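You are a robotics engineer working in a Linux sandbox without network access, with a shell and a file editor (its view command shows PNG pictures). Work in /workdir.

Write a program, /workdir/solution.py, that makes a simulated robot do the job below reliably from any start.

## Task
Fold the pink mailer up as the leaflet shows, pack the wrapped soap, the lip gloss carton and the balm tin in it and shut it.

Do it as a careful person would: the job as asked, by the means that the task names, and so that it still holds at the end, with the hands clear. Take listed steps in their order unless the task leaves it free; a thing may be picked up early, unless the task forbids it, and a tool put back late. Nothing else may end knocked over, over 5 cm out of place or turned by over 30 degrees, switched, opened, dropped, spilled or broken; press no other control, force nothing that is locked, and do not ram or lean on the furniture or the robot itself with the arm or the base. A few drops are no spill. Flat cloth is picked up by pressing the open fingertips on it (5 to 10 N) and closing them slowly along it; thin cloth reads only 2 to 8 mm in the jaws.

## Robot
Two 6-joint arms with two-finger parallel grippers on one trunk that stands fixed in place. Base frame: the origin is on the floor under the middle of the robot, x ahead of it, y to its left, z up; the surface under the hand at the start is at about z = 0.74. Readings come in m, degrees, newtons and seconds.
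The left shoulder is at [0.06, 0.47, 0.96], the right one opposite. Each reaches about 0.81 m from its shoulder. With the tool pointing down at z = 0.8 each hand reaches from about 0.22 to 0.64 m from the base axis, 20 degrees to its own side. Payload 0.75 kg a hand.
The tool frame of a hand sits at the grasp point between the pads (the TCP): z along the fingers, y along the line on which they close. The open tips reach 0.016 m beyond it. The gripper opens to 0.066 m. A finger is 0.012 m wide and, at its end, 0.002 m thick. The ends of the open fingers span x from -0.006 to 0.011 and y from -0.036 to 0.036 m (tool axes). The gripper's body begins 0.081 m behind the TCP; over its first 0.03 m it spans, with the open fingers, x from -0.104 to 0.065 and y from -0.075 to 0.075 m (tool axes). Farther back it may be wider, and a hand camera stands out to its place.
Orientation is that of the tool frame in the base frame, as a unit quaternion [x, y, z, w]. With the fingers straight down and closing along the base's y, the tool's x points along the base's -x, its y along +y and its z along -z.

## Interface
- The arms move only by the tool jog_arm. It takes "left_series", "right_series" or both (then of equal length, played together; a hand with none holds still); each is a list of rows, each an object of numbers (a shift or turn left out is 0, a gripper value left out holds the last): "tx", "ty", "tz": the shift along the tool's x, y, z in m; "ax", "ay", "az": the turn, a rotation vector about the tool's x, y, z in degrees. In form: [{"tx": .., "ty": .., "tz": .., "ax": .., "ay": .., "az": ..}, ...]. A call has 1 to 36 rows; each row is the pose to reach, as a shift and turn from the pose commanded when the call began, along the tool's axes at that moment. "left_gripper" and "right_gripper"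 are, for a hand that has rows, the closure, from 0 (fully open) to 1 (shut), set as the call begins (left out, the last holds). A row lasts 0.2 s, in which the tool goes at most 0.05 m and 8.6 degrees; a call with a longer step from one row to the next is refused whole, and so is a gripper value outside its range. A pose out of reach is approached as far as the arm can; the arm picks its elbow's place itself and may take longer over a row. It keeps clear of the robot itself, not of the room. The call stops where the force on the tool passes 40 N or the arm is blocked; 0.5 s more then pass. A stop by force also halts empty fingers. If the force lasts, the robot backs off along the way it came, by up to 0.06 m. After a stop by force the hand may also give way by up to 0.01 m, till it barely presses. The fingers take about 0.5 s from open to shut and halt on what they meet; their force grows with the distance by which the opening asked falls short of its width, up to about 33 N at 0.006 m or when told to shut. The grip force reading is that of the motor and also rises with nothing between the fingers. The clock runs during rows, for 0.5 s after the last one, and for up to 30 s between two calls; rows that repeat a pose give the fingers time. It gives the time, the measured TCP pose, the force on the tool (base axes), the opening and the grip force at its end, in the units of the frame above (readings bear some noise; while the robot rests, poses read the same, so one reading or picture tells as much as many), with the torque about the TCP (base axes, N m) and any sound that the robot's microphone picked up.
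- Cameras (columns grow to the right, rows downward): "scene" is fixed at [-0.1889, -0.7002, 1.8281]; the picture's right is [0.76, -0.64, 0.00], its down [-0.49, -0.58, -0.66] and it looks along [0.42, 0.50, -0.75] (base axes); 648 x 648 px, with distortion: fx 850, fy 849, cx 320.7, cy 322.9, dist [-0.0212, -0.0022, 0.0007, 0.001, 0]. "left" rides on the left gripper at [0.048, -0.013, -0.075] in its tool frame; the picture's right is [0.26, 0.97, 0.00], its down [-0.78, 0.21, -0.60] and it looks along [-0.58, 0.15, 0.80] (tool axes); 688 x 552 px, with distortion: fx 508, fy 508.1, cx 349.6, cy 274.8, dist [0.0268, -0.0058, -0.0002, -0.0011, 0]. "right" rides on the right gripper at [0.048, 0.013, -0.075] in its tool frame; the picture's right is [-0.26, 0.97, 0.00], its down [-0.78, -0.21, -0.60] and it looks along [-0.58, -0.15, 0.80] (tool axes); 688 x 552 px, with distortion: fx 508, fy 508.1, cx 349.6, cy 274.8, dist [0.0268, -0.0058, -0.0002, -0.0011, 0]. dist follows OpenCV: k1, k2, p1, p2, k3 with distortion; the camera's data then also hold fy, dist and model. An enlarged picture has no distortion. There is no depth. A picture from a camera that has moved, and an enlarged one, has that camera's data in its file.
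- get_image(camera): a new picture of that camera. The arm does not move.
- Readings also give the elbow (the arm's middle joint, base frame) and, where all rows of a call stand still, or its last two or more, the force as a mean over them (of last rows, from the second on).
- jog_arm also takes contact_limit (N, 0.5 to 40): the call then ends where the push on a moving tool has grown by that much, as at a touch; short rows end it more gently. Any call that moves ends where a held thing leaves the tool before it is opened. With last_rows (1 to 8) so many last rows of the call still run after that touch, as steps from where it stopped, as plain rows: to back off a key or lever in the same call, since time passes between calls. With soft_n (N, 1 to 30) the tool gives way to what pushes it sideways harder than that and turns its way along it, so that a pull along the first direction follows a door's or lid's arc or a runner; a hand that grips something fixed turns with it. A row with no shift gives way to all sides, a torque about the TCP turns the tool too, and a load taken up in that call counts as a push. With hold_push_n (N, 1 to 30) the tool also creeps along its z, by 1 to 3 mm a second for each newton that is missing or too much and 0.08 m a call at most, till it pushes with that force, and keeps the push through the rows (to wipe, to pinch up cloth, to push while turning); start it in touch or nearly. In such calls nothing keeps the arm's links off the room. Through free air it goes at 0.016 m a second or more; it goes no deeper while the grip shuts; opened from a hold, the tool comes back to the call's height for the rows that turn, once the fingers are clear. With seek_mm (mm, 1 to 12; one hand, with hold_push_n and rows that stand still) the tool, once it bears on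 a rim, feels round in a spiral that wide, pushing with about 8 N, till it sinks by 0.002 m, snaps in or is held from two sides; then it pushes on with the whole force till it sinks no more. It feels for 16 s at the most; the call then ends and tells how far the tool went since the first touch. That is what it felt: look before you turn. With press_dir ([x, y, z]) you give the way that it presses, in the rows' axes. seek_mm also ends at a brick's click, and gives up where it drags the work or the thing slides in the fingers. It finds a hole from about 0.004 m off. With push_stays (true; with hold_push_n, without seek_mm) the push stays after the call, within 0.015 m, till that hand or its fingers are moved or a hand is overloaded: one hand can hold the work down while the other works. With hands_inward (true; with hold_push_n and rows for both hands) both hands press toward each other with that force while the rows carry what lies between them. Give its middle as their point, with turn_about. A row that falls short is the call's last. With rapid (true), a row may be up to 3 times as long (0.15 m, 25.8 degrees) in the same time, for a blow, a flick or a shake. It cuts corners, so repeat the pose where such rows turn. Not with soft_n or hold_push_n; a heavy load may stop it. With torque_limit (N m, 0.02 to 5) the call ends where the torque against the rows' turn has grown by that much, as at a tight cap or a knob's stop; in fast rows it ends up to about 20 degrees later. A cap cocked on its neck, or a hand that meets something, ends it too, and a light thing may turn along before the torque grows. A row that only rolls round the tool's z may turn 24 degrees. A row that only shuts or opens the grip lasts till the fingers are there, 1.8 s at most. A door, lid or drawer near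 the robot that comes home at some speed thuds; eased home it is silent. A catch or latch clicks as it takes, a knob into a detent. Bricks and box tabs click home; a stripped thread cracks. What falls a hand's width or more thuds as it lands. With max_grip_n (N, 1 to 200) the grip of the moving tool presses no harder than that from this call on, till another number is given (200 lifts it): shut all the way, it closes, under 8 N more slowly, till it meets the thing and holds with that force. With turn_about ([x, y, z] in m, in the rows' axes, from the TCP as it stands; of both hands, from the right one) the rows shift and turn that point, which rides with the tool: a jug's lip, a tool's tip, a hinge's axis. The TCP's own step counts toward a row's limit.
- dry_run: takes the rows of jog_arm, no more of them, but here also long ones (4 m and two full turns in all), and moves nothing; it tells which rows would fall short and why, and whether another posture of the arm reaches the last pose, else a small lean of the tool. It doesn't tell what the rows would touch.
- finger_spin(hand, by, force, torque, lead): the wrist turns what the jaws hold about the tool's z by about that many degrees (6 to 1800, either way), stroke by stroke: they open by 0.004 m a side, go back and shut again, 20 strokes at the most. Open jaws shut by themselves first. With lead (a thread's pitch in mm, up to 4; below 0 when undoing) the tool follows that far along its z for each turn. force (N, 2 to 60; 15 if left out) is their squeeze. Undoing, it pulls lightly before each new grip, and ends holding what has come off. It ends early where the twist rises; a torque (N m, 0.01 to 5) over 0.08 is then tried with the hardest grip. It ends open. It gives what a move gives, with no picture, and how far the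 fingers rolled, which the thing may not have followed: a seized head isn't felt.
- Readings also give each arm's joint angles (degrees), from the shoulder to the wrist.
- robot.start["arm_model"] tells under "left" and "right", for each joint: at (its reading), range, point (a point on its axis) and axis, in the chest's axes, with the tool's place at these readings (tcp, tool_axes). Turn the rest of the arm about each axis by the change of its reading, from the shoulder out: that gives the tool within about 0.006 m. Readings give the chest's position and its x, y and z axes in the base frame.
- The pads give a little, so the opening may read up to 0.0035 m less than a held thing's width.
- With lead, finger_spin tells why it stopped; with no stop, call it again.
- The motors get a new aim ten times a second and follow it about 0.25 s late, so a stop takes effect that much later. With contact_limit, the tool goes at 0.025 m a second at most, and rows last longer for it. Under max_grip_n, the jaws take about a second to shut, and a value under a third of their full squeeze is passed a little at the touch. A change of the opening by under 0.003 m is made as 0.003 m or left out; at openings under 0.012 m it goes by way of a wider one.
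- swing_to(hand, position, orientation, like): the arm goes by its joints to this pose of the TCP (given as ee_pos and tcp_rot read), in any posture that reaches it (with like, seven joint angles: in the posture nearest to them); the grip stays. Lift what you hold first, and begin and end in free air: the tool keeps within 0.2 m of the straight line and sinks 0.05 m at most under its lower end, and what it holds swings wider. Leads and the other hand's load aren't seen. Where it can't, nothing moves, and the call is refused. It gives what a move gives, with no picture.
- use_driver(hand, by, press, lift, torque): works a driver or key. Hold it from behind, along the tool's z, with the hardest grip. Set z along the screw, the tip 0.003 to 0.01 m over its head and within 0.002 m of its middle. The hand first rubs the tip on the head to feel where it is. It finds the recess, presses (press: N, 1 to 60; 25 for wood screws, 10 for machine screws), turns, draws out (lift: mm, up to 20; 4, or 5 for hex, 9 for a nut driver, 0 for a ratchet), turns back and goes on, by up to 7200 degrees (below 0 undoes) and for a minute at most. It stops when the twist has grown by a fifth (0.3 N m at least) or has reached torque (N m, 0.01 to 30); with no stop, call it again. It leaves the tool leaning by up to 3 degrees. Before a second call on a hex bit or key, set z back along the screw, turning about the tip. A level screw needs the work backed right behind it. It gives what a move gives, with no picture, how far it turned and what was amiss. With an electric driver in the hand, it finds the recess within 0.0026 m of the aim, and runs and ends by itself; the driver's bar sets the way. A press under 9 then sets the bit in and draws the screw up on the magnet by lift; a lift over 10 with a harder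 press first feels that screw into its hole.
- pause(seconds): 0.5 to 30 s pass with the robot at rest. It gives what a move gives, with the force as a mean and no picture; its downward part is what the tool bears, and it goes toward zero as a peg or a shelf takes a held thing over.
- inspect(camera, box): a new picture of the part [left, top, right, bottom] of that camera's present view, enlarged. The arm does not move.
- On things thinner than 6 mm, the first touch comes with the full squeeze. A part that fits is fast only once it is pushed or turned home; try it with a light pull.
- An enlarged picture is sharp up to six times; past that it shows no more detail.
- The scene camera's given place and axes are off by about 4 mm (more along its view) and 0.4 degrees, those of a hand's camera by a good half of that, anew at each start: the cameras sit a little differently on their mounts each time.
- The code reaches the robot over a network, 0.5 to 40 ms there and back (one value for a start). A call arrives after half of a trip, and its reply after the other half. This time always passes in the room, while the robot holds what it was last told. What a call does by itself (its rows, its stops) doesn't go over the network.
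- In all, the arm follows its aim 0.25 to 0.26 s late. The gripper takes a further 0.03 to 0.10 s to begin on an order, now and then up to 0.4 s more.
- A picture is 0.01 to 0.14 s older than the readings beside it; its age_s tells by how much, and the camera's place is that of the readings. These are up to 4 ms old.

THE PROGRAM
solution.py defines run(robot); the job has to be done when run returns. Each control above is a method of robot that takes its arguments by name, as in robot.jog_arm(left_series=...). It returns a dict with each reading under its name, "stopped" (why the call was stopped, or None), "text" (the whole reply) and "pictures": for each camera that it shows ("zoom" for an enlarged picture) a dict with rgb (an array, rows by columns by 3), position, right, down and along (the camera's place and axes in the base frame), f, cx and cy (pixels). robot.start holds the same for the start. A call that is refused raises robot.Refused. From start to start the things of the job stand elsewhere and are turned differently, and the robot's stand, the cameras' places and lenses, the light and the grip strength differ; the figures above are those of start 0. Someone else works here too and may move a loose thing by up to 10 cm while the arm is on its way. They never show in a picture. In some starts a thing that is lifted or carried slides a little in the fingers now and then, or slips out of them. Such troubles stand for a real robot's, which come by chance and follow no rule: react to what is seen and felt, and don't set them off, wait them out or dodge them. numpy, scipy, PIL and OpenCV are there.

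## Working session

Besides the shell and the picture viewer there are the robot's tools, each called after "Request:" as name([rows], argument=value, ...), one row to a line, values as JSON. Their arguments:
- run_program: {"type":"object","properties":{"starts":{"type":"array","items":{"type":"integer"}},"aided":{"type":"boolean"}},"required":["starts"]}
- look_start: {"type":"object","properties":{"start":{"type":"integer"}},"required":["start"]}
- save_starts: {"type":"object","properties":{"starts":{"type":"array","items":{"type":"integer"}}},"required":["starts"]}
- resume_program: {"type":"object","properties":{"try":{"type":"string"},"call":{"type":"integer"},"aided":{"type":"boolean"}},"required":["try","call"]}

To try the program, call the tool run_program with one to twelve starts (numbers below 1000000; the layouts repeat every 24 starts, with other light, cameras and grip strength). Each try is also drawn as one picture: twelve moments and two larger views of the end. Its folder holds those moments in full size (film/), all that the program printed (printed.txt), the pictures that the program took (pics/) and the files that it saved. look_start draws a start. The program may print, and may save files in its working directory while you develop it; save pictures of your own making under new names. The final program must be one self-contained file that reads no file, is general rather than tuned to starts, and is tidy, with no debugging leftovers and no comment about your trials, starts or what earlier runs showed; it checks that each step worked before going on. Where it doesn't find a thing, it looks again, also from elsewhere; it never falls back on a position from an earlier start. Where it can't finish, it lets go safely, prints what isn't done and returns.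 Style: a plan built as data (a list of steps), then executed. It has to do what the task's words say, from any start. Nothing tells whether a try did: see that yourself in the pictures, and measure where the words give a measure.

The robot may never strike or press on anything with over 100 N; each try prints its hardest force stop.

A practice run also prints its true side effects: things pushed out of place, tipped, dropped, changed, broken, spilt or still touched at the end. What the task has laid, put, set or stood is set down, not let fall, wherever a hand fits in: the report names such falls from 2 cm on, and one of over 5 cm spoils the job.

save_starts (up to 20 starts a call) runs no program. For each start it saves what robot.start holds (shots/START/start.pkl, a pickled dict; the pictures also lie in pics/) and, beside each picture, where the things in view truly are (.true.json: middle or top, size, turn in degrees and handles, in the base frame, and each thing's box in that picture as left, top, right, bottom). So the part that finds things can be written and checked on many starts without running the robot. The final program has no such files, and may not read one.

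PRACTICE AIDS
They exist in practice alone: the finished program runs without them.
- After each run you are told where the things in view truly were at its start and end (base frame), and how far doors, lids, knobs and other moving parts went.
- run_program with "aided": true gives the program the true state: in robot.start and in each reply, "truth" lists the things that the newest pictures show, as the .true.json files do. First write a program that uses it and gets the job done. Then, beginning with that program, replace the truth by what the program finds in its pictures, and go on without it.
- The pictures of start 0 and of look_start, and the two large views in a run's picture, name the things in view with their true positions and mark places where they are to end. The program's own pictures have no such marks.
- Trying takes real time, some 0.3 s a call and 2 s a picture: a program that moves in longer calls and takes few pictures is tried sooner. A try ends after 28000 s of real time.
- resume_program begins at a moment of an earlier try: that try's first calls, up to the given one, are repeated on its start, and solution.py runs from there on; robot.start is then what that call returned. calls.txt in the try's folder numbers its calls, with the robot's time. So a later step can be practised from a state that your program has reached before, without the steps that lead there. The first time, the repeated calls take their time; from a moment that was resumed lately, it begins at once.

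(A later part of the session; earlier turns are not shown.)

```bash
cd /workdir; ls; ls src dev runs | head -100; wc -l src/* dev/*
```

```text
__pycache__
dev
out
pics
runs
shots
solution.py
src
start0
dev:
base0.py
coll.py
dry.py
harness.py
lib.py
mk.sh
mont.py
plot.py
rect.py
vis0.py

runs:
003_start4
004_start2
005_start4
006_start4
007_start4
008_start6
009_start9
010_start1
010_start9
011_start9
012_start9
013_start9
014_start9
015_start9
016_start9
017_start9
018_start9
019_start9
020_start9
021_start9
022_start1
022_start14
022_start9
023_start9
024_start9
025_start9
026_start9
027_start9
028_start9
029_start9
030_start9
031_start9
032_start9
033_start9
034_start9
035_start9
036_start9
037_start9
038_start9
039_start9
040_start9
041_start9
042_start9
043_start9
044_start9
045_start9
046_start9

src:
10_geometry.py
20_arm.py
30_camera.py
40_blank.py
45_mailer.py
50_survey.py
55_job.py
60_steps.py
   90 src/10_geometry.py
  287 src/20_arm.py
   90 src/30_camera.py
  125 src/40_blank.py
   46 src/45_mailer.py
   56 src/50_survey.py
  101 src/55_job.py
  211 src/60_steps.py
  121 dev/base0.py
   81 dev/coll.py
   37 dev/dry.py
  214 dev/harness.py
   17 dev/lib.py
    3 dev/mk.sh
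   12 dev/mont.py
   18 dev/plot.py
   19 dev/rect.py
   66 dev/vis0.py
 1594 total
```

```bash
cd /workdir; cat src/10_geometry.py src/20_arm.py
```

```text
import cv2
import numpy as np
from scipy import ndimage
from scipy.optimize import least_squares
from scipy.spatial.transform import Rotation

# Lengths are in metres and angles in degrees unless a name says otherwise.
MM = 0.001
TABLE = 0.74
HANDS = ("left", "right")
EX, EY, EZ = np.eye(3)


class Trouble(Exception):
    """A step that could not be done."""


# ---------------------------------------------------------------- geometry

def unit(v):
    v = np.asarray(v, float)
    return v / np.linalg.norm(v)


def turn(axis, degrees):
    return cv2.Rodrigues(np.asarray(axis, float) * np.radians(degrees))[0]


def pose(R, p=(0, 0, 0)):
    T = np.eye(4)
    T[:3, :3], T[:3, 3] = R, p
    return T


def shift(x=0.0, y=0.0, z=0.0):
    return pose(np.eye(3), (x, y, z))


def flat(x, y, yaw, z=0.0):
    return pose(turn(EZ, yaw), (x, y, z))


def yaw_of(T):
    return np.degrees(np.arctan2(T[1, 0], T[0, 0]))


def inv(T):
    return pose(T[:3, :3].T, -T[:3, :3].T @ T[:3, 3])


def apply(T, points):
    return np.asarray(points, float) @ T[:3, :3].T + T[:3, 3]


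def twist(x):
    """The pose of a shift (m) and a rotation vector (radians)."""
    return pose(cv2.Rodrigues(np.array(x[3:6], float))[0], x[:3])


def rotvec(R):
    return Rotation.from_matrix(R[:3, :3]).as_rotvec()


def apart(A, B):
    """Distance and angle between two poses."""
    cosine = (np.trace(A[:3, :3].T @ B[:3, :3]) - 1) / 2
    return np.linalg.norm(A[:3, 3] - B[:3, 3]), np.degrees(np.arccos(np.clip(cosine, -1, 1)))


def blend(A, B, s):
    R = A[:3, :3] @ cv2.Rodrigues(rotvec(A[:3, :3].T @ B[:3, :3]) * s)[0]
    return pose(R, A[:3, 3] * (1 - s) + B[:3, 3] * s)


def wrap(degrees, period=360):
    return (degrees + period / 2) % period - period / 2


def soften(r):
    """Residuals under a Cauchy loss."""
    return np.sign(r) * np.sqrt(np.log1p(r * r))


def facing(heading, tilt, roll=0.0):
    """Tool axes: fingers tilted from straight down toward a heading, then rolled.

    With no roll the jaws close along a level line and the camera is underneath."""
    return turn(EZ, heading) @ turn(EY, 180 - tilt) @ turn(EZ, roll)


# ---------------------------------------------------------------- one arm

UPPER_ARM, FOREARM, WRIST_TO_TCP, ELBOW_BEND = 0.3059, 0.3, 0.1997, 11.23
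JOINT_LOW = np.array([-172, -100, 16, -165, -100, -162.0])
JOINT_HIGH = np.array([172, 67.5, 172, 165, 122, 162.0])
JOINT_FRICTION = np.array([0.15, 0.57, 0.4, 0.13, 0.25, 0.1])    # degrees of lag
JOINT_DRAG = np.array([0.0, 0.09, 0.0, 0.0, 0.0, 0.0])           # more lag, per N m of weight
JOINT_SAG = np.array([0.0, 0.215, 0.12, 0.4, 0.4, 0.0])          # degrees per N m of weight
JOINT_GIVE = np.array([0.4, 0.19, 0.15, 0.6, 0.6, 2.0])          # degrees per N m of push
FULL_OPENING = 0.066
TIP_X, TIP_Z = 0.0032, 0.0159


def tip(finger=0, opening=FULL_OPENING):
    """The end of a finger (-1 or 1 along the tool's y; 0 is between them), in tool axes."""
    return np.array([TIP_X, finger * opening / 2, TIP_Z])


class Arm:
    """Kinematics of an arm, with what has been learnt of its offsets and friction."""

    push = np.zeros(3)                     # the force that the fingertips are to press with

    def __init__(self, name):
        self.name = name
        self.sense = -1 if name == "left" else 1
        self.shoulder = np.array([0.06, -0.47 * self.sense, 0.96])
        self.offset = np.zeros(6)          # true joint angles less their readings
        self.camera = np.eye(4)            # the camera's true pose in the tool frame
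        self.bias = np.zeros((2, 6))       # lag that the model misses, going down and up
        self.lead = np.zeros(6)            # the way that each joint was last driven
        self.joints = self.aim = self.command = None
        self.opening = FULL_OPENING

    def chain(self, q):
        """The joints' axes, points on them and the tool's pose."""
        R1 = turn(EZ, self.sense * q[0])
        elbow = self.shoulder + R1 @ turn(EY, q[1] + ELBOW_BEND)[:, 2] * UPPER_ARM
        R2 = R1 @ turn(EY, q[1] + q[2])
        wrist = elbow + R2[:, 2] * FOREARM
        R3 = R2 @ turn(EZ, self.sense * q[3])
        R = R3 @ turn(EY, q[4]) @ turn(EZ, self.sense * q[5])
        axes = np.array([self.sense * EZ, R1[:, 1], R1[:, 1],
                         self.sense * R2[:, 2], R3[:, 1], self.sense * R[:, 2]])
        points = np.array([self.shoulder, self.shoulder, elbow, wrist, wrist, wrist])
        return axes, points, pose(R, wrist + R[:, 2] * WRIST_TO_TCP)

    def tool(self, q=None):
        return self.chain(self.joints if q is None else q)[2]

    def jacobian(self, q):
        """Shift of the TCP for a degree of each joint."""
        axes, points, T = self.chain(q)
        return np.cross(axes, T[:3, 3] - points).T * np.radians(1)

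    def solve(self, T):
        """Joint angles for a tool pose, or None where it is out of reach."""
        w = T[:3, 3] - WRIST_TO_TCP * T[:3, 2] - self.shoulder
        d = np.linalg.norm(w)
        if not 0.05 < d < UPPER_ARM + FOREARM:
            return None
        heading = np.degrees(np.arctan2(w[1], w[0]))
        bend = np.degrees(np.arccos((d * d - UPPER_ARM ** 2 - FOREARM ** 2) / (2 * UPPER_ARM * FOREARM)))
        lean = np.degrees(np.arctan2(np.hypot(w[0], w[1]), w[2])
                          - np.arccos((d * d + UPPER_ARM ** 2 - FOREARM ** 2) / (2 * UPPER_ARM * d)))
        R = (turn(EZ, heading) @ turn(EY, lean + bend)).T @ T[:3, :3]
        roll, pitch, spin = np.degrees([np.arctan2(R[1, 2], R[0, 2]), np.arccos(np.clip(R[2, 2], -1, 1)),
                                        np.arctan2(R[2, 1], -R[2, 0])])
        return np.array([self.sense * heading, lean - ELBOW_BEND, bend + ELBOW_BEND,
                         self.sense * roll, pitch, self.sense * spin])

    def margin(self, T):
        """Degrees that a pose leaves to the joints' limits and to a straight wrist."""
        q = self.solve(T)
        if q is None:
            return -90.0
        q = q - self.offset
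        return min((q - JOINT_LOW).min(), (JOINT_HIGH - q).min(), q[4] - 8)

    def weight_torque(self, q):
        axes, points, T = self.chain(q)
        masses = ((0.79, 0.3 * points[1] + 0.7 * points[2], 1), (0.73, (points[2] + points[3]) / 2, 2),
                  (0.115, points[3] + 0.04 * T[:3, 2], 4), (0.6, apply(T, (-0.015, 0, -0.1)), 5))
        torque = np.zeros(6)
        for mass, centre, last in masses:
            lever = centre - points[:last + 1]
            torque[:last + 1] += 9.81 * mass * (lever[:, 0] * axes[:last + 1, 1] - lever[:, 1] * axes[:last + 1, 0])
        return torque

    def order(self, q, lead):
        """The pose to command for the joints to come to rest at q when driven the ways of lead."""
        up = (lead + 1) / 2
        weight = self.weight_torque(q)
        lag = JOINT_SAG * weight - (JOINT_FRICTION + JOINT_DRAG * abs(weight)) * lead
        lag += self.bias[0] * (1 - up) + self.bias[1] * up - JOINT_GIVE * np.degrees(self.jacobian(q).T @ self.push)
        return self.tool(q - self.offset - lag)

    def read(self, reply):
        """Take the joints from a reply, refined by the finer reading of the TCP."""
        q = np.array(reply[self.name + "_joint angles"], float)[[0, 1, 3, 4, 5, 6]]
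        J = self.jacobian(q)
        miss = np.array(reply[self.name + "_ee_pos"]) - self.tool(q)[:3, 3]
        q += J.T @ np.linalg.solve(J @ J.T + np.eye(3) * (0.12 * MM / 0.05) ** 2, miss)
        self.joints = q + self.offset
        self.opening = reply[self.name + "_opening"]

    def rest(self):
        """The robot holds the arm where it is read."""
        self.command = self.tool(self.joints - self.offset)
        self.aim, self.lead, self.push = self.joints.copy(), np.zeros(6), np.zeros(3)

    def learn(self, moved):
        """Take up the lag seen after a move through free air."""
        for j in np.flatnonzero((abs(self.lead) > 0.99) & moved):
            self.bias[int(self.lead[j] > 0), j] += np.clip(0.85 * (self.joints[j] - self.aim[j]), -0.5, 0.5)
        self.bias = np.clip(self.bias, -0.8, 0.8)


# ---------------------------------------------------------------- both arms

class Rig:
    """Moves both arms along paths of true tool poses."""

    def __init__(self, robot):
        self.robot = robot
        self.arms = {name: Arm(name) for name in HANDS}
        self.note(robot.start)
        for arm in self.arms.values():
            arm.rest()
            arm.camera = inv(arm.command) @ camera_pose(robot.start["pictures"][arm.name])

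    def note(self, reply):
        self.reply = reply
        for arm in self.arms.values():
            arm.read(reply)

    def anchor(self, names=HANDS):
        """Make the commanded poses known."""
        for arm in (self.arms[name] for name in names):
            self.note(self.robot.swing_to(
                hand=arm.name, position=arm.command[:3, 3].tolist(),
                orientation=Rotation.from_matrix(arm.command[:3, :3]).as_quat().tolist()))

    def picture(self, camera):
        return self.robot.get_image(camera=camera)["pictures"][camera]

    def send(self, orders, jaws, **options):
        """Play commanded poses; tell whether they ran to their end."""
        count = len(next(iter(orders.values())))
        for first in range(0, count, 36):
            call = dict(options)
            for name, poses in orders.items():
                steps = [inv(self.arms[name].command) @ T for T in poses[first:first + 36]]
                call[name + "_series"] = [
                    dict(zip(("tx", "ty", "tz", "ax", "ay", "az"), [*S[:3, 3].tolist(), *np.degrees(rotvec(S)).tolist()]))
                    for S in steps]
                if name in jaws:
                    call[name + "_gripper"] = float(np.clip(1 - jaws[name] / FULL_OPENING, 0, 1))
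            self.note(self.robot.jog_arm(**call))
            if self.reply["stopped"] and "commanded pose is now the measured" in self.reply["stopped"]:
                self.recover(HANDS)
                return False
            for name, poses in orders.items():
                self.arms[name].command = poses[first:first + 36][-1]
            if "out of reach" in self.reply["text"]:
                self.recover(orders)
                return False
        return True

    def recover(self, names):
        """After a stop, take up from where the hands are."""
        for arm in (self.arms[name] for name in names):
            arm.rest()
            arm.command = arm.order(arm.aim, arm.lead)
        try:
            self.anchor(names)
        except self.robot.Refused:
            for name in names:
                self.arms[name].rest()

    def play(self, tracks, jaws=None, pushes=None, wait=0, free=False, **options):
        """Follow rows of true joint angles, leading each joint by its friction."""
        jaws, pushes = jaws or {}, pushes or {}
        arms = [self.arms[name] for name in set(tracks) | set(jaws)]
        count = max([len(rows) for rows in tracks.values()] + [1])
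        before = {arm.name: arm.joints.copy() for arm in arms}
        orders = {arm.name: [arm.command] for arm in arms}
        for k in range(count):
            goals, leads = {}, {}
            for arm in arms:
                rows = tracks.get(arm.name, [arm.aim])
                goals[arm] = rows[min(k, len(rows) - 1)]
                leads[arm] = np.clip(arm.lead + (goals[arm] - arm.aim) / 0.04, -1, 1)
            if any(abs(leads[arm] - arm.lead)[1:3].max() > 1 for arm in arms):
                self.extend(orders, {arm.name: arm.order(arm.aim, leads[arm]) for arm in arms})
            for arm in arms:
                arm.bias *= np.exp(-abs(goals[arm] - arm.aim) / 25)
                arm.aim, arm.lead = goals[arm], leads[arm]
                arm.push = pushes[arm.name][k] if arm.name in pushes else arm.push
            self.extend(orders, {arm.name: arm.order(arm.aim, arm.lead) for arm in arms})
        done = self.send({name: poses[1:] + poses[-1:] * wait for name, poses in orders.items()}, jaws, **options)
        if done and free:
            for arm in arms:
                arm.learn(abs(arm.joints - before[arm.name]) > 0.15)
        return done

    @staticmethod
    def extend(orders, poses):
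        """Add one pose for each hand, in as many rows as the longest step needs."""
        gaps = [apart(orders[name][-1], T) for name, T in poses.items()]
        count = int(max(max(d / 0.047, a / 8.0) for d, a in gaps)) + 1
        for name, T in poses.items():
            last = orders[name][-1]
            orders[name] += [blend(last, T, (k + 1) / count) for k in range(count)]

    def reach(self, name, T):
        q = self.arms[name].solve(T)
        if q is None:
            raise Trouble(f"a pose is out of the {name} hand's reach")
        return q

    def line(self, ways, speed=0.05, forces=None, **options):
        """Go straight through the poses given for each hand, pushing with the forces given for them."""
        ways = {name: [way] if isinstance(way, np.ndarray) else list(way) for name, way in ways.items()}
        at = {name: self.arms[name].tool(self.arms[name].aim) for name in ways}
        tracks, pushes = {name: [] for name in ways}, {name: [self.arms[name].push] for name in forces or {}}
        for k in range(max(map(len, ways.values()))):
            to = {name: way[min(k, len(way) - 1)] for name, way in ways.items()}
            longest = max(max(d, a * 0.0015) for d, a in (apart(at[name], to[name]) for name in ways))
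            count = int(longest / (0.2 * speed) + 0.8) or 1
            for name in ways:
                tracks[name] += [self.reach(name, blend(at[name], to[name], (i + 1) / count)) for i in range(count)]
            for name, rows in pushes.items():
                rows += list(np.linspace(rows[-1], forces[name][k], count + 1)[1:])
            at = to
        return self.play(tracks, pushes={name: rows[1:] for name, rows in pushes.items()}, **options)

    def glide(self, ways, **options):
        """Go through the poses given for each hand by turning the joints evenly."""
        ways = {name: [way] if isinstance(way, np.ndarray) else list(way) for name, way in ways.items()}
        at = {name: self.arms[name].aim for name in ways}
        tracks = {name: [] for name in ways}
        legs = max(map(len, ways.values()))
        for k in range(legs):
            to = {name: self.reach(name, way[min(k, len(way) - 1)]) for name, way in ways.items()}
            count = int(max((abs(to[name] - at[name]) / (3.5, 3.5, 4.5, 6, 6, 7)).max() for name in ways)) + 1
            shares = list((np.arange(count) + 1) / count)
            if k == legs - 1:
                shares[-1:] = [1 - 0.4 / count, 1 - 0.1 / count, 1]
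            for name in ways:
                tracks[name] += [at[name] + (to[name] - at[name]) * s for s in shares]
            at = to
        return self.play(tracks, **{"free": True, **options})

    def settle(self, *names, within=0.6 * MM):
        """Correct hands that stand in free air until they are where they were sent."""
        for _ in range(4):
            orders = {}
            for arm in (self.arms[name] for name in names):
                miss, J = arm.aim - arm.joints, arm.jacobian(arm.aim)
                if np.linalg.norm(J @ miss) > within:
                    wrong = np.linalg.norm(J, axis=0) * abs(miss) > within / 3
                    arm.lead[wrong] = np.sign(miss[wrong])
                    orders[arm.name] = wrong
            if not orders:
                return
            self.play({name: [self.arms[name].aim] for name in orders})
            for name, wrong in orders.items():
                self.arms[name].learn(wrong)

    def press(self, forces):
        """Have hands that touch something press down on it from where they are."""
        orders = {}
        for name, force in forces.items():
            arm = self.arms[name]
            first, start = arm.push, arm.tool(arm.aim)
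            start[2, 3] = arm.tool()[2, 3]
            arm.aim, orders[name] = self.reach(name, start), []
            for share in (0.25, 0.5, 0.75, 1, 1):
                arm.push = first * (1 - share) - EZ * force * share
                orders[name].append(arm.order(arm.aim, arm.lead))
        return self.send(orders, {})

    def jaws(self, openings, wait=3, **options):
        return self.play({}, jaws=openings, wait=wait, **options)
```

```bash
cd /workdir; cat src/55_job.py src/60_steps.py
```

```text
# ---------------------------------------------------------------- poses at the mailer
# From here on, places on the mailer are given in mm in its own frame.

def between(x, table):
    """A row of a table, interpolated at x in its first column."""
    table = np.array(table, float)
    return [np.interp(x, table[:, 0], column) for column in table.T[1:]]


def tip_corners(finger, opening):
    return np.array([(x, side * (opening / 2 + y), TIP_Z) for x in (-0.0016, 0.008) for y in (0, 0.0025)
                     for side in ((finger,) if finger else (-1, 1))])


def fingertip(point, R, finger=0, opening=0.0, toward=-EZ):
    """The tool pose in which a fingertip, coming in the given direction, just touches a point."""
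    corners = tip_corners(finger, opening * MM)
    middle = corners.mean(0)
    return pose(R, np.array(point) * MM - R @ middle - toward * ((corners - middle) @ R.T @ toward).max())


def pushing(panel, angles, spot, R, finger=0, opening=0.0, gap=0.0):
    """The tool pose with a fingertip on a panel's outer face, and the way that it pushes."""
    T = panel_poses(angles)[panel]
    return fingertip(apply(T, np.array([*spot, -gap]) * MM) / MM, R, finger, opening, T[:3, 2]), T[:3, 2]


def pinching(panel, angles, along, height, roll, lean=0.0):
    """The tool pose with a panel between the jaws, their tips at a height above its crease."""
    _, point, out, _ = PANELS[panel]
    R = turn(EZ, lean) @ facing(np.degrees(np.arctan2(-out[1], -out[0])), 90, roll)
    tips = point + (out * height + abs(out[[1, 0, 2]]) * along) * MM
    return panel_poses(angles)[panel] @ pose(R, tips - R @ tip(0))


def rocked(degrees):
    """The mailer's pose when it is tipped back about the crease of its back wall."""
    R, point = turn(EX, -degrees), np.array([0, 0.0595, 0])
    return pose(R, point - R @ point)


def up(mm):
    return shift(z=mm * MM)


def back(T, mm):
    """A tool pose drawn back along the fingers."""
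    return T @ shift(z=-mm * MM)


class Job:
    """The rig, what is known of the mailer, and moves given in the mailer's frame."""

    def __init__(self, rig):
        self.rig = rig
        self.box = None
        self.angles = {name: 0.0 for name in PANELS if name != "floor"}

    def at(self, hand):
        arm = self.rig.arms[hand]
        return inv(self.box) @ arm.tool(arm.aim)

    def bearing(self, hand, u=0, v=0):
        """The heading from a hand's shoulder to a place."""
        way = apply(self.box, (u * MM, v * MM, 0)) - self.rig.arms[hand].shoulder
        return np.degrees(np.arctan2(way[1], way[0])) - yaw_of(self.box)

    def glide(self, hand, *poses, opening=None, **options):
        jaws = {} if opening is None else {hand: opening * MM}
        return self.rig.glide({hand: [self.box @ T for T in poses]}, jaws=jaws, **options)

    def move(self, ways, forces=None, **options):
        forces = {hand: np.broadcast_to(rows, (len(ways[hand]), 3)) @ self.box[:3, :3].T for hand, rows in (forces or {}).items()}
        return self.rig.line({hand: [self.box @ T for T in way] for hand, way in ways.items()}, forces=forces, **options)

    def line(self, hand, *poses, forces=None, opening=None, **options):
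        jaws = {} if opening is None else {hand: opening * MM}
        return self.move({hand: poses}, None if forces is None else {hand: forces}, jaws=jaws, **options)

    def jaws(self, hand, opening, **options):
        return self.rig.jaws({hand: opening * MM}, **options)

    def push_through(self, hand, contacts, force, speed=0.07):
        """Follow contacts (a pose and the way that it pushes), allowing for the card's force."""
        return self.line(hand, *[T for T, _ in contacts], forces=[way * force for _, way in contacts], speed=speed)

    def hold_down(self, hand, spot, R, force):
        """Pin the mailer to the table with shut fingers."""
        self.glide(hand, fingertip((*spot, 100), R), fingertip((*spot, 40), R), opening=0)
        self.line(hand, fingertip((*spot, 9), R), free=True)
        self.line(hand, fingertip((*spot, -1), R), speed=0.02)
        self.rig.press({hand: force})

    def let_up(self, hand, height=100):
        self.line(hand, up(4) @ self.at(hand), up(height) @ self.at(hand), forces=np.zeros(3), speed=0.12)

    def park(self, hand):
        self.rig.glide({hand: parked(hand)})

    def wait(self, seconds):
        self.rig.note(self.rig.robot.pause(seconds=seconds))
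# ---------------------------------------------------------------- the steps

SETTING_TIME = 9                           # seconds that a crease is held to make it stay
TURNING_PLACE = (0.37, 0.25)
EAR_STATION = {"left": flat(0.40, 0.22, -95, TABLE), "right": flat(0.39, 0.22, 88, TABLE)}
ROLL_STATION = flat(0.37, 0.11, -88, TABLE)
SENSE = {"left": -1, "right": 1}
OTHER = {"left": "right", "right": "left"}


def raise_front_wall(job):
    rock = job.angles["back wall"]

    def grip(angle, rock=0.0, height=30):
        return rocked(rock) @ pinching("front wall", {"front wall": angle}, 25, height, 90, 5)
    job.glide("left", up(200) @ job.at("left"), up(50) @ grip(0, rock, 110), grip(0, rock, 90), opening=66)
    job.line("left", grip(0, rock))
    job.jaws("left", 0)
    job.line("left", *[grip(60 * s, rock * (1 - s)) for s in np.linspace(0, 1, 7)[1:]],
             *[grip(angle) for angle in np.linspace(60, 140, 9)[1:]], forces=-3 * EZ, speed=0.07)
    job.note("over")
    job.wait(SETTING_TIME)
    job.line("left", *[grip(angle) for angle in (128, 116, 104, 92, 84)], forces=np.zeros(3), speed=0.07)
    job.jaws("left", 40)
    job.angles["front wall"] = 82
    job.line("left", grip(84, height=130), speed=0.1)
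    job.park("left")


def raise_back_wall(job):
    def contact(angle, gap=0.0):
        heading, tilt, u, v = between(angle, [(45, -58, 88, -40, 195), (90, -58, 65, 15, 175), (118, -58, 40, 25, 160),
                                              (132, -58, 22, 25, 125), (140, -58, 12, 25, 108)])
        return pushing("lid", {"back wall": angle, "lid": 3 * (v > 122)}, (u, v), facing(heading, tilt, -90), gap=gap)
    first = job.angles["back wall"]
    job.hold_down("right", (138, -25), facing(job.bearing("right", 138, -25) + 15, 43), 24)
    job.glide("left", up(100) @ back(contact(first, 20)[0], 140), back(contact(first, 20)[0], 120), contact(first, 15)[0], opening=0)
    job.push_through("left", [contact(angle) for angle in np.linspace(first, 140, 15)], 5)
    job.note(140)
    job.push_through("left", [contact(142)], 12)
    job.note(142)
    job.wait(SETTING_TIME)
    job.push_through("left", [contact(angle) for angle in np.linspace(140, 70, 8)], 1)
    job.angles["back wall"] = 86
    job.let_up("right")
    job.park("right")
    job.glide("left", up(200) @ back(job.at("left"), 40), fingertip((-60, -60, 280), facing(0, 0, -90)))


def turn_mailer(job, station):
    start, arm = job.box, job.rig.arms["left"]
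    options = []
    for roll in (90, -90):
        grip = pinching("front wall", job.angles, 0, 25, roll)
        for change in (yaw_of(station) - yaw_of(start)) % 360 - np.array([0, 360]):
            way = [flat(*TURNING_PLACE, yaw_of(start) + change * s, TABLE + 0.008) for s in np.linspace(0, 1, 13)]
            way = [up(8) @ start, *way, up(8) @ station, station]
            options.append((min(25, *[arm.margin(T @ grip) for T in way]) - abs(change) / 60, grip, way))
    _, grip, way = max(options, key=lambda option: option[0])
    job.glide("left", up(130) @ back(grip, 90), back(grip, 90), opening=40)
    job.line("left", grip)
    job.jaws("left", 0)
    job.rig.line({"left": [T @ grip for T in way]}, speed=0.08)
    job.box = station
    job.jaws("left", 40)
    job.line("left", back(grip, 70), up(110) @ back(grip, 70), speed=0.12)


def inward(side, swing=0.0):
    """The heading across the mailer from one of its sides, swung toward the lid."""
    return 90 + SENSE[side] * (90 - swing)


def fold_ears(job, side):
    sense = SENSE[side]

    def contact(wall, angle, gap=0.0):
        ear = f"{side} {wall} ear"
        swing, = between(angle, [(0, -8), (90, 10), (140, 15)] if wall == "back" else [(0, 10), (140, 0)])
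        tilt, height = between(angle, [(25, 55, 30), (70, 46, 20)])
        spot = (sense * 136, (59.5 + height) * (1 if wall == "back" else -1))
        return pushing(ear, {**job.angles, ear: angle}, spot, facing(inward(side, swing), tilt, -90 * sense), gap=gap)
    job.hold_down("right", (-sense * 145, -8), facing(inward(OTHER[side], 0), 32), 18)
    for wall in ("back", "front"):
        start = contact(wall, 0, 14)[0]
        job.glide("left", up(200 if wall == "back" else 60) @ shift(sense * 0.08) @ start, shift(sense * 0.05) @ start, opening=0)
        job.line("left", start, speed=0.08)
        job.push_through("left", [contact(wall, angle) for angle in np.linspace(0, 90, 7)], 3)
        job.note(90)
        job.push_through("left", [contact(wall, angle) for angle in np.linspace(90, 143, 5)[1:]], 4)
        job.note(143)
        job.wait(SETTING_TIME)
        job.push_through("left", [contact(wall, angle) for angle in np.linspace(130, 65, 5)], 0)
        job.angles[f"{side} {wall} ear"] = 85
        job.line("left", up(60) @ shift(sense * 0.07) @ job.at("left"), speed=0.12)
        job.note("off")
    job.let_up("right")
    job.park("right")


def straighten_back_wall(job):
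    def contact(angle, gap=0.0):
        return pushing("left lid wing", {**job.angles, "back wall": angle}, (-124, 190), facing(-8, 70, -90), gap=gap)
    job.hold_down("right", (145, -8), facing(180, 32), 18)
    start = contact(job.angles["back wall"], 15)[0]
    job.glide("left", back(start, 70), opening=0)
    job.line("left", start, speed=0.1)
    job.push_through("left", [contact(angle) for angle in (80, 90, 99)], 1.5, speed=0.04)
    job.note("pushed")
    job.push_through("left", [contact(angle) for angle in (88, 80, 72)], 0, speed=0.04)
    job.line("left", back(job.at("left"), 70), speed=0.12)
    job.angles["back wall"] = 87
    job.let_up("right")
    job.park("right")


def side_angles(side, outer, roll=0.0):
    return {f"{side} outer wall": outer, f"{side} wall top": 0.55 * roll, f"{side} inner wall": 0.45 * roll}


def roll_side(job, side, station):
    sense, holder = SENSE[side], OTHER[side]

    def grip(angle):
        return pinching("front wall", {"front wall": angle}, -sense * 35, 30, -90 * sense, -22 * sense)

    def axes(tilt, lean):
        return turn(EX, lean) @ facing(inward(side), tilt, 90 * sense)

    def contact(outer, roll=0.0, opening=0.0):
        R = axes(*between(outer + roll, [(15, 46, 0), (45, 55, 0), (90, 36, 0), (135, 22, 10), (180, 12, 22)]))
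        return pushing(f"{side} inner wall", side_angles(side, outer, roll), (sense * 207, -8), R,
                       int(np.sign(-sense * R[0, 1])), opening)

    def astride(opening, height):
        return fingertip((sense * (96.5 - opening / 2), -5, height), axes(0, 22))
    first = job.angles["front wall"]
    job.glide(holder, up(100) @ back(grip(first), 90), back(grip(first), 90), opening=40)
    job.line(holder, grip(first))
    job.jaws(holder, 0)
    edge = 95 if job.angles[f"{holder} outer wall"] > 45 else 227
    rise = np.degrees(np.arcsin(62 / (227 + edge)))

    def tipped(share):
        return shift(-sense * edge * MM) @ pose(turn(EY, -sense * rise * share)) @ shift(sense * edge * MM) @ grip(first)
    job.line(holder, tipped(0.5), tipped(1))
    job.note("lifted")
    under = contact(14)[0]
    job.glide(side, up(120) @ shift(sense * 0.06) @ under, up(15) @ shift(sense * 0.05) @ under, opening=0)
    job.line(side, under)
    job.move({holder: [tipped(0.3), tipped(0), grip(91)], side: [under, contact(16)[0], contact(16)[0]]},
             forces={holder: [0 * EZ, -8 * EZ, -18 * EZ]})
    job.note("down")
    job.push_through(side, [contact(angle) for angle in np.linspace(20, 50, 4)], 2.5)
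    job.note(50)
    job.push_through(side, [contact(angle) for angle in np.linspace(60, 90, 4)], 2.5)
    job.note(90)
    if station is not None:
        held = {hand: job.at(hand) for hand in HANDS}
        job.line(holder, held[holder], forces=-10 * EZ)
        way = [inv(job.box) @ blend(job.box, station, s) for s in (0.25, 0.5, 0.75, 1)]
        job.move({hand: [T @ held[hand] for T in way] for hand in HANDS})
        job.box = station
        job.line(holder, held[holder], forces=-18 * EZ)
        job.note("moved")
    for opening in (22, 44, 66):
        job.line(side, contact(90, opening / 4, opening)[0], opening=opening)
    job.note("open")
    for rolls in ((30, 45, 60), (75, 90, 100)):
        job.push_through(side, [contact(90, roll, 66) for roll in rolls], 6)
        job.note(rolls[-1])
    job.line(side, contact(90, 115, 56)[0], opening=56)
    job.note(115)
    job.line(holder, grip(91), forces=np.zeros(3))
    job.jaws(holder, 30)
    job.line(holder, back(grip(90), 60), shift(-sense * 0.08, 0, 0.04) @ back(grip(90), 60), speed=0.12)
    job.note("alone")
    job.park(holder)
    for opening, height in ((46, 36), (36, 26), (26, 20), (17, 16), (9, 16)):
        job.line(side, astride(opening, height), opening=opening * (opening > 11), forces=-3 * EZ, wait=1)
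    job.note("shut")
    for force in (14, 24):
        job.line(side, astride(11, 16), opening=20, forces=np.zeros(3), wait=1)
        job.line(side, astride(11, 32))
        job.jaws(side, 0, max_grip_n=14, wait=6)
        job.line(side, astride(11, 14), forces=-force * EZ, speed=0.02)
        job.note(force)
    job.line(side, job.at(side), forces=np.zeros(3))
    job.jaws(side, 26, max_grip_n=200)
    job.line(side, back(astride(11, 16), 80), speed=0.1)
    job.jaws(side, 0)
    job.line(side, fingertip((sense * 88, -5, 72), axes(0, 22)))
    job.line(side, fingertip((sense * 88, -5, 64), axes(0, 22)), speed=0.02)
    job.rig.press({side: 25})
    job.note("ridge")
    job.let_up(side)
    job.angles.update(side_angles(side, 90, 180), **{"front wall": 87})
    job.park(side)


PLAN = [
    (raise_front_wall,),
    (raise_back_wall,),
    (turn_mailer, EAR_STATION["right"]),
    (fold_ears, "right"),
    (turn_mailer, EAR_STATION["left"]),
    (fold_ears, "left"),
    (straighten_back_wall,),
    (roll_side, "right", ROLL_STATION),
    (roll_side, "left", None),
]
```

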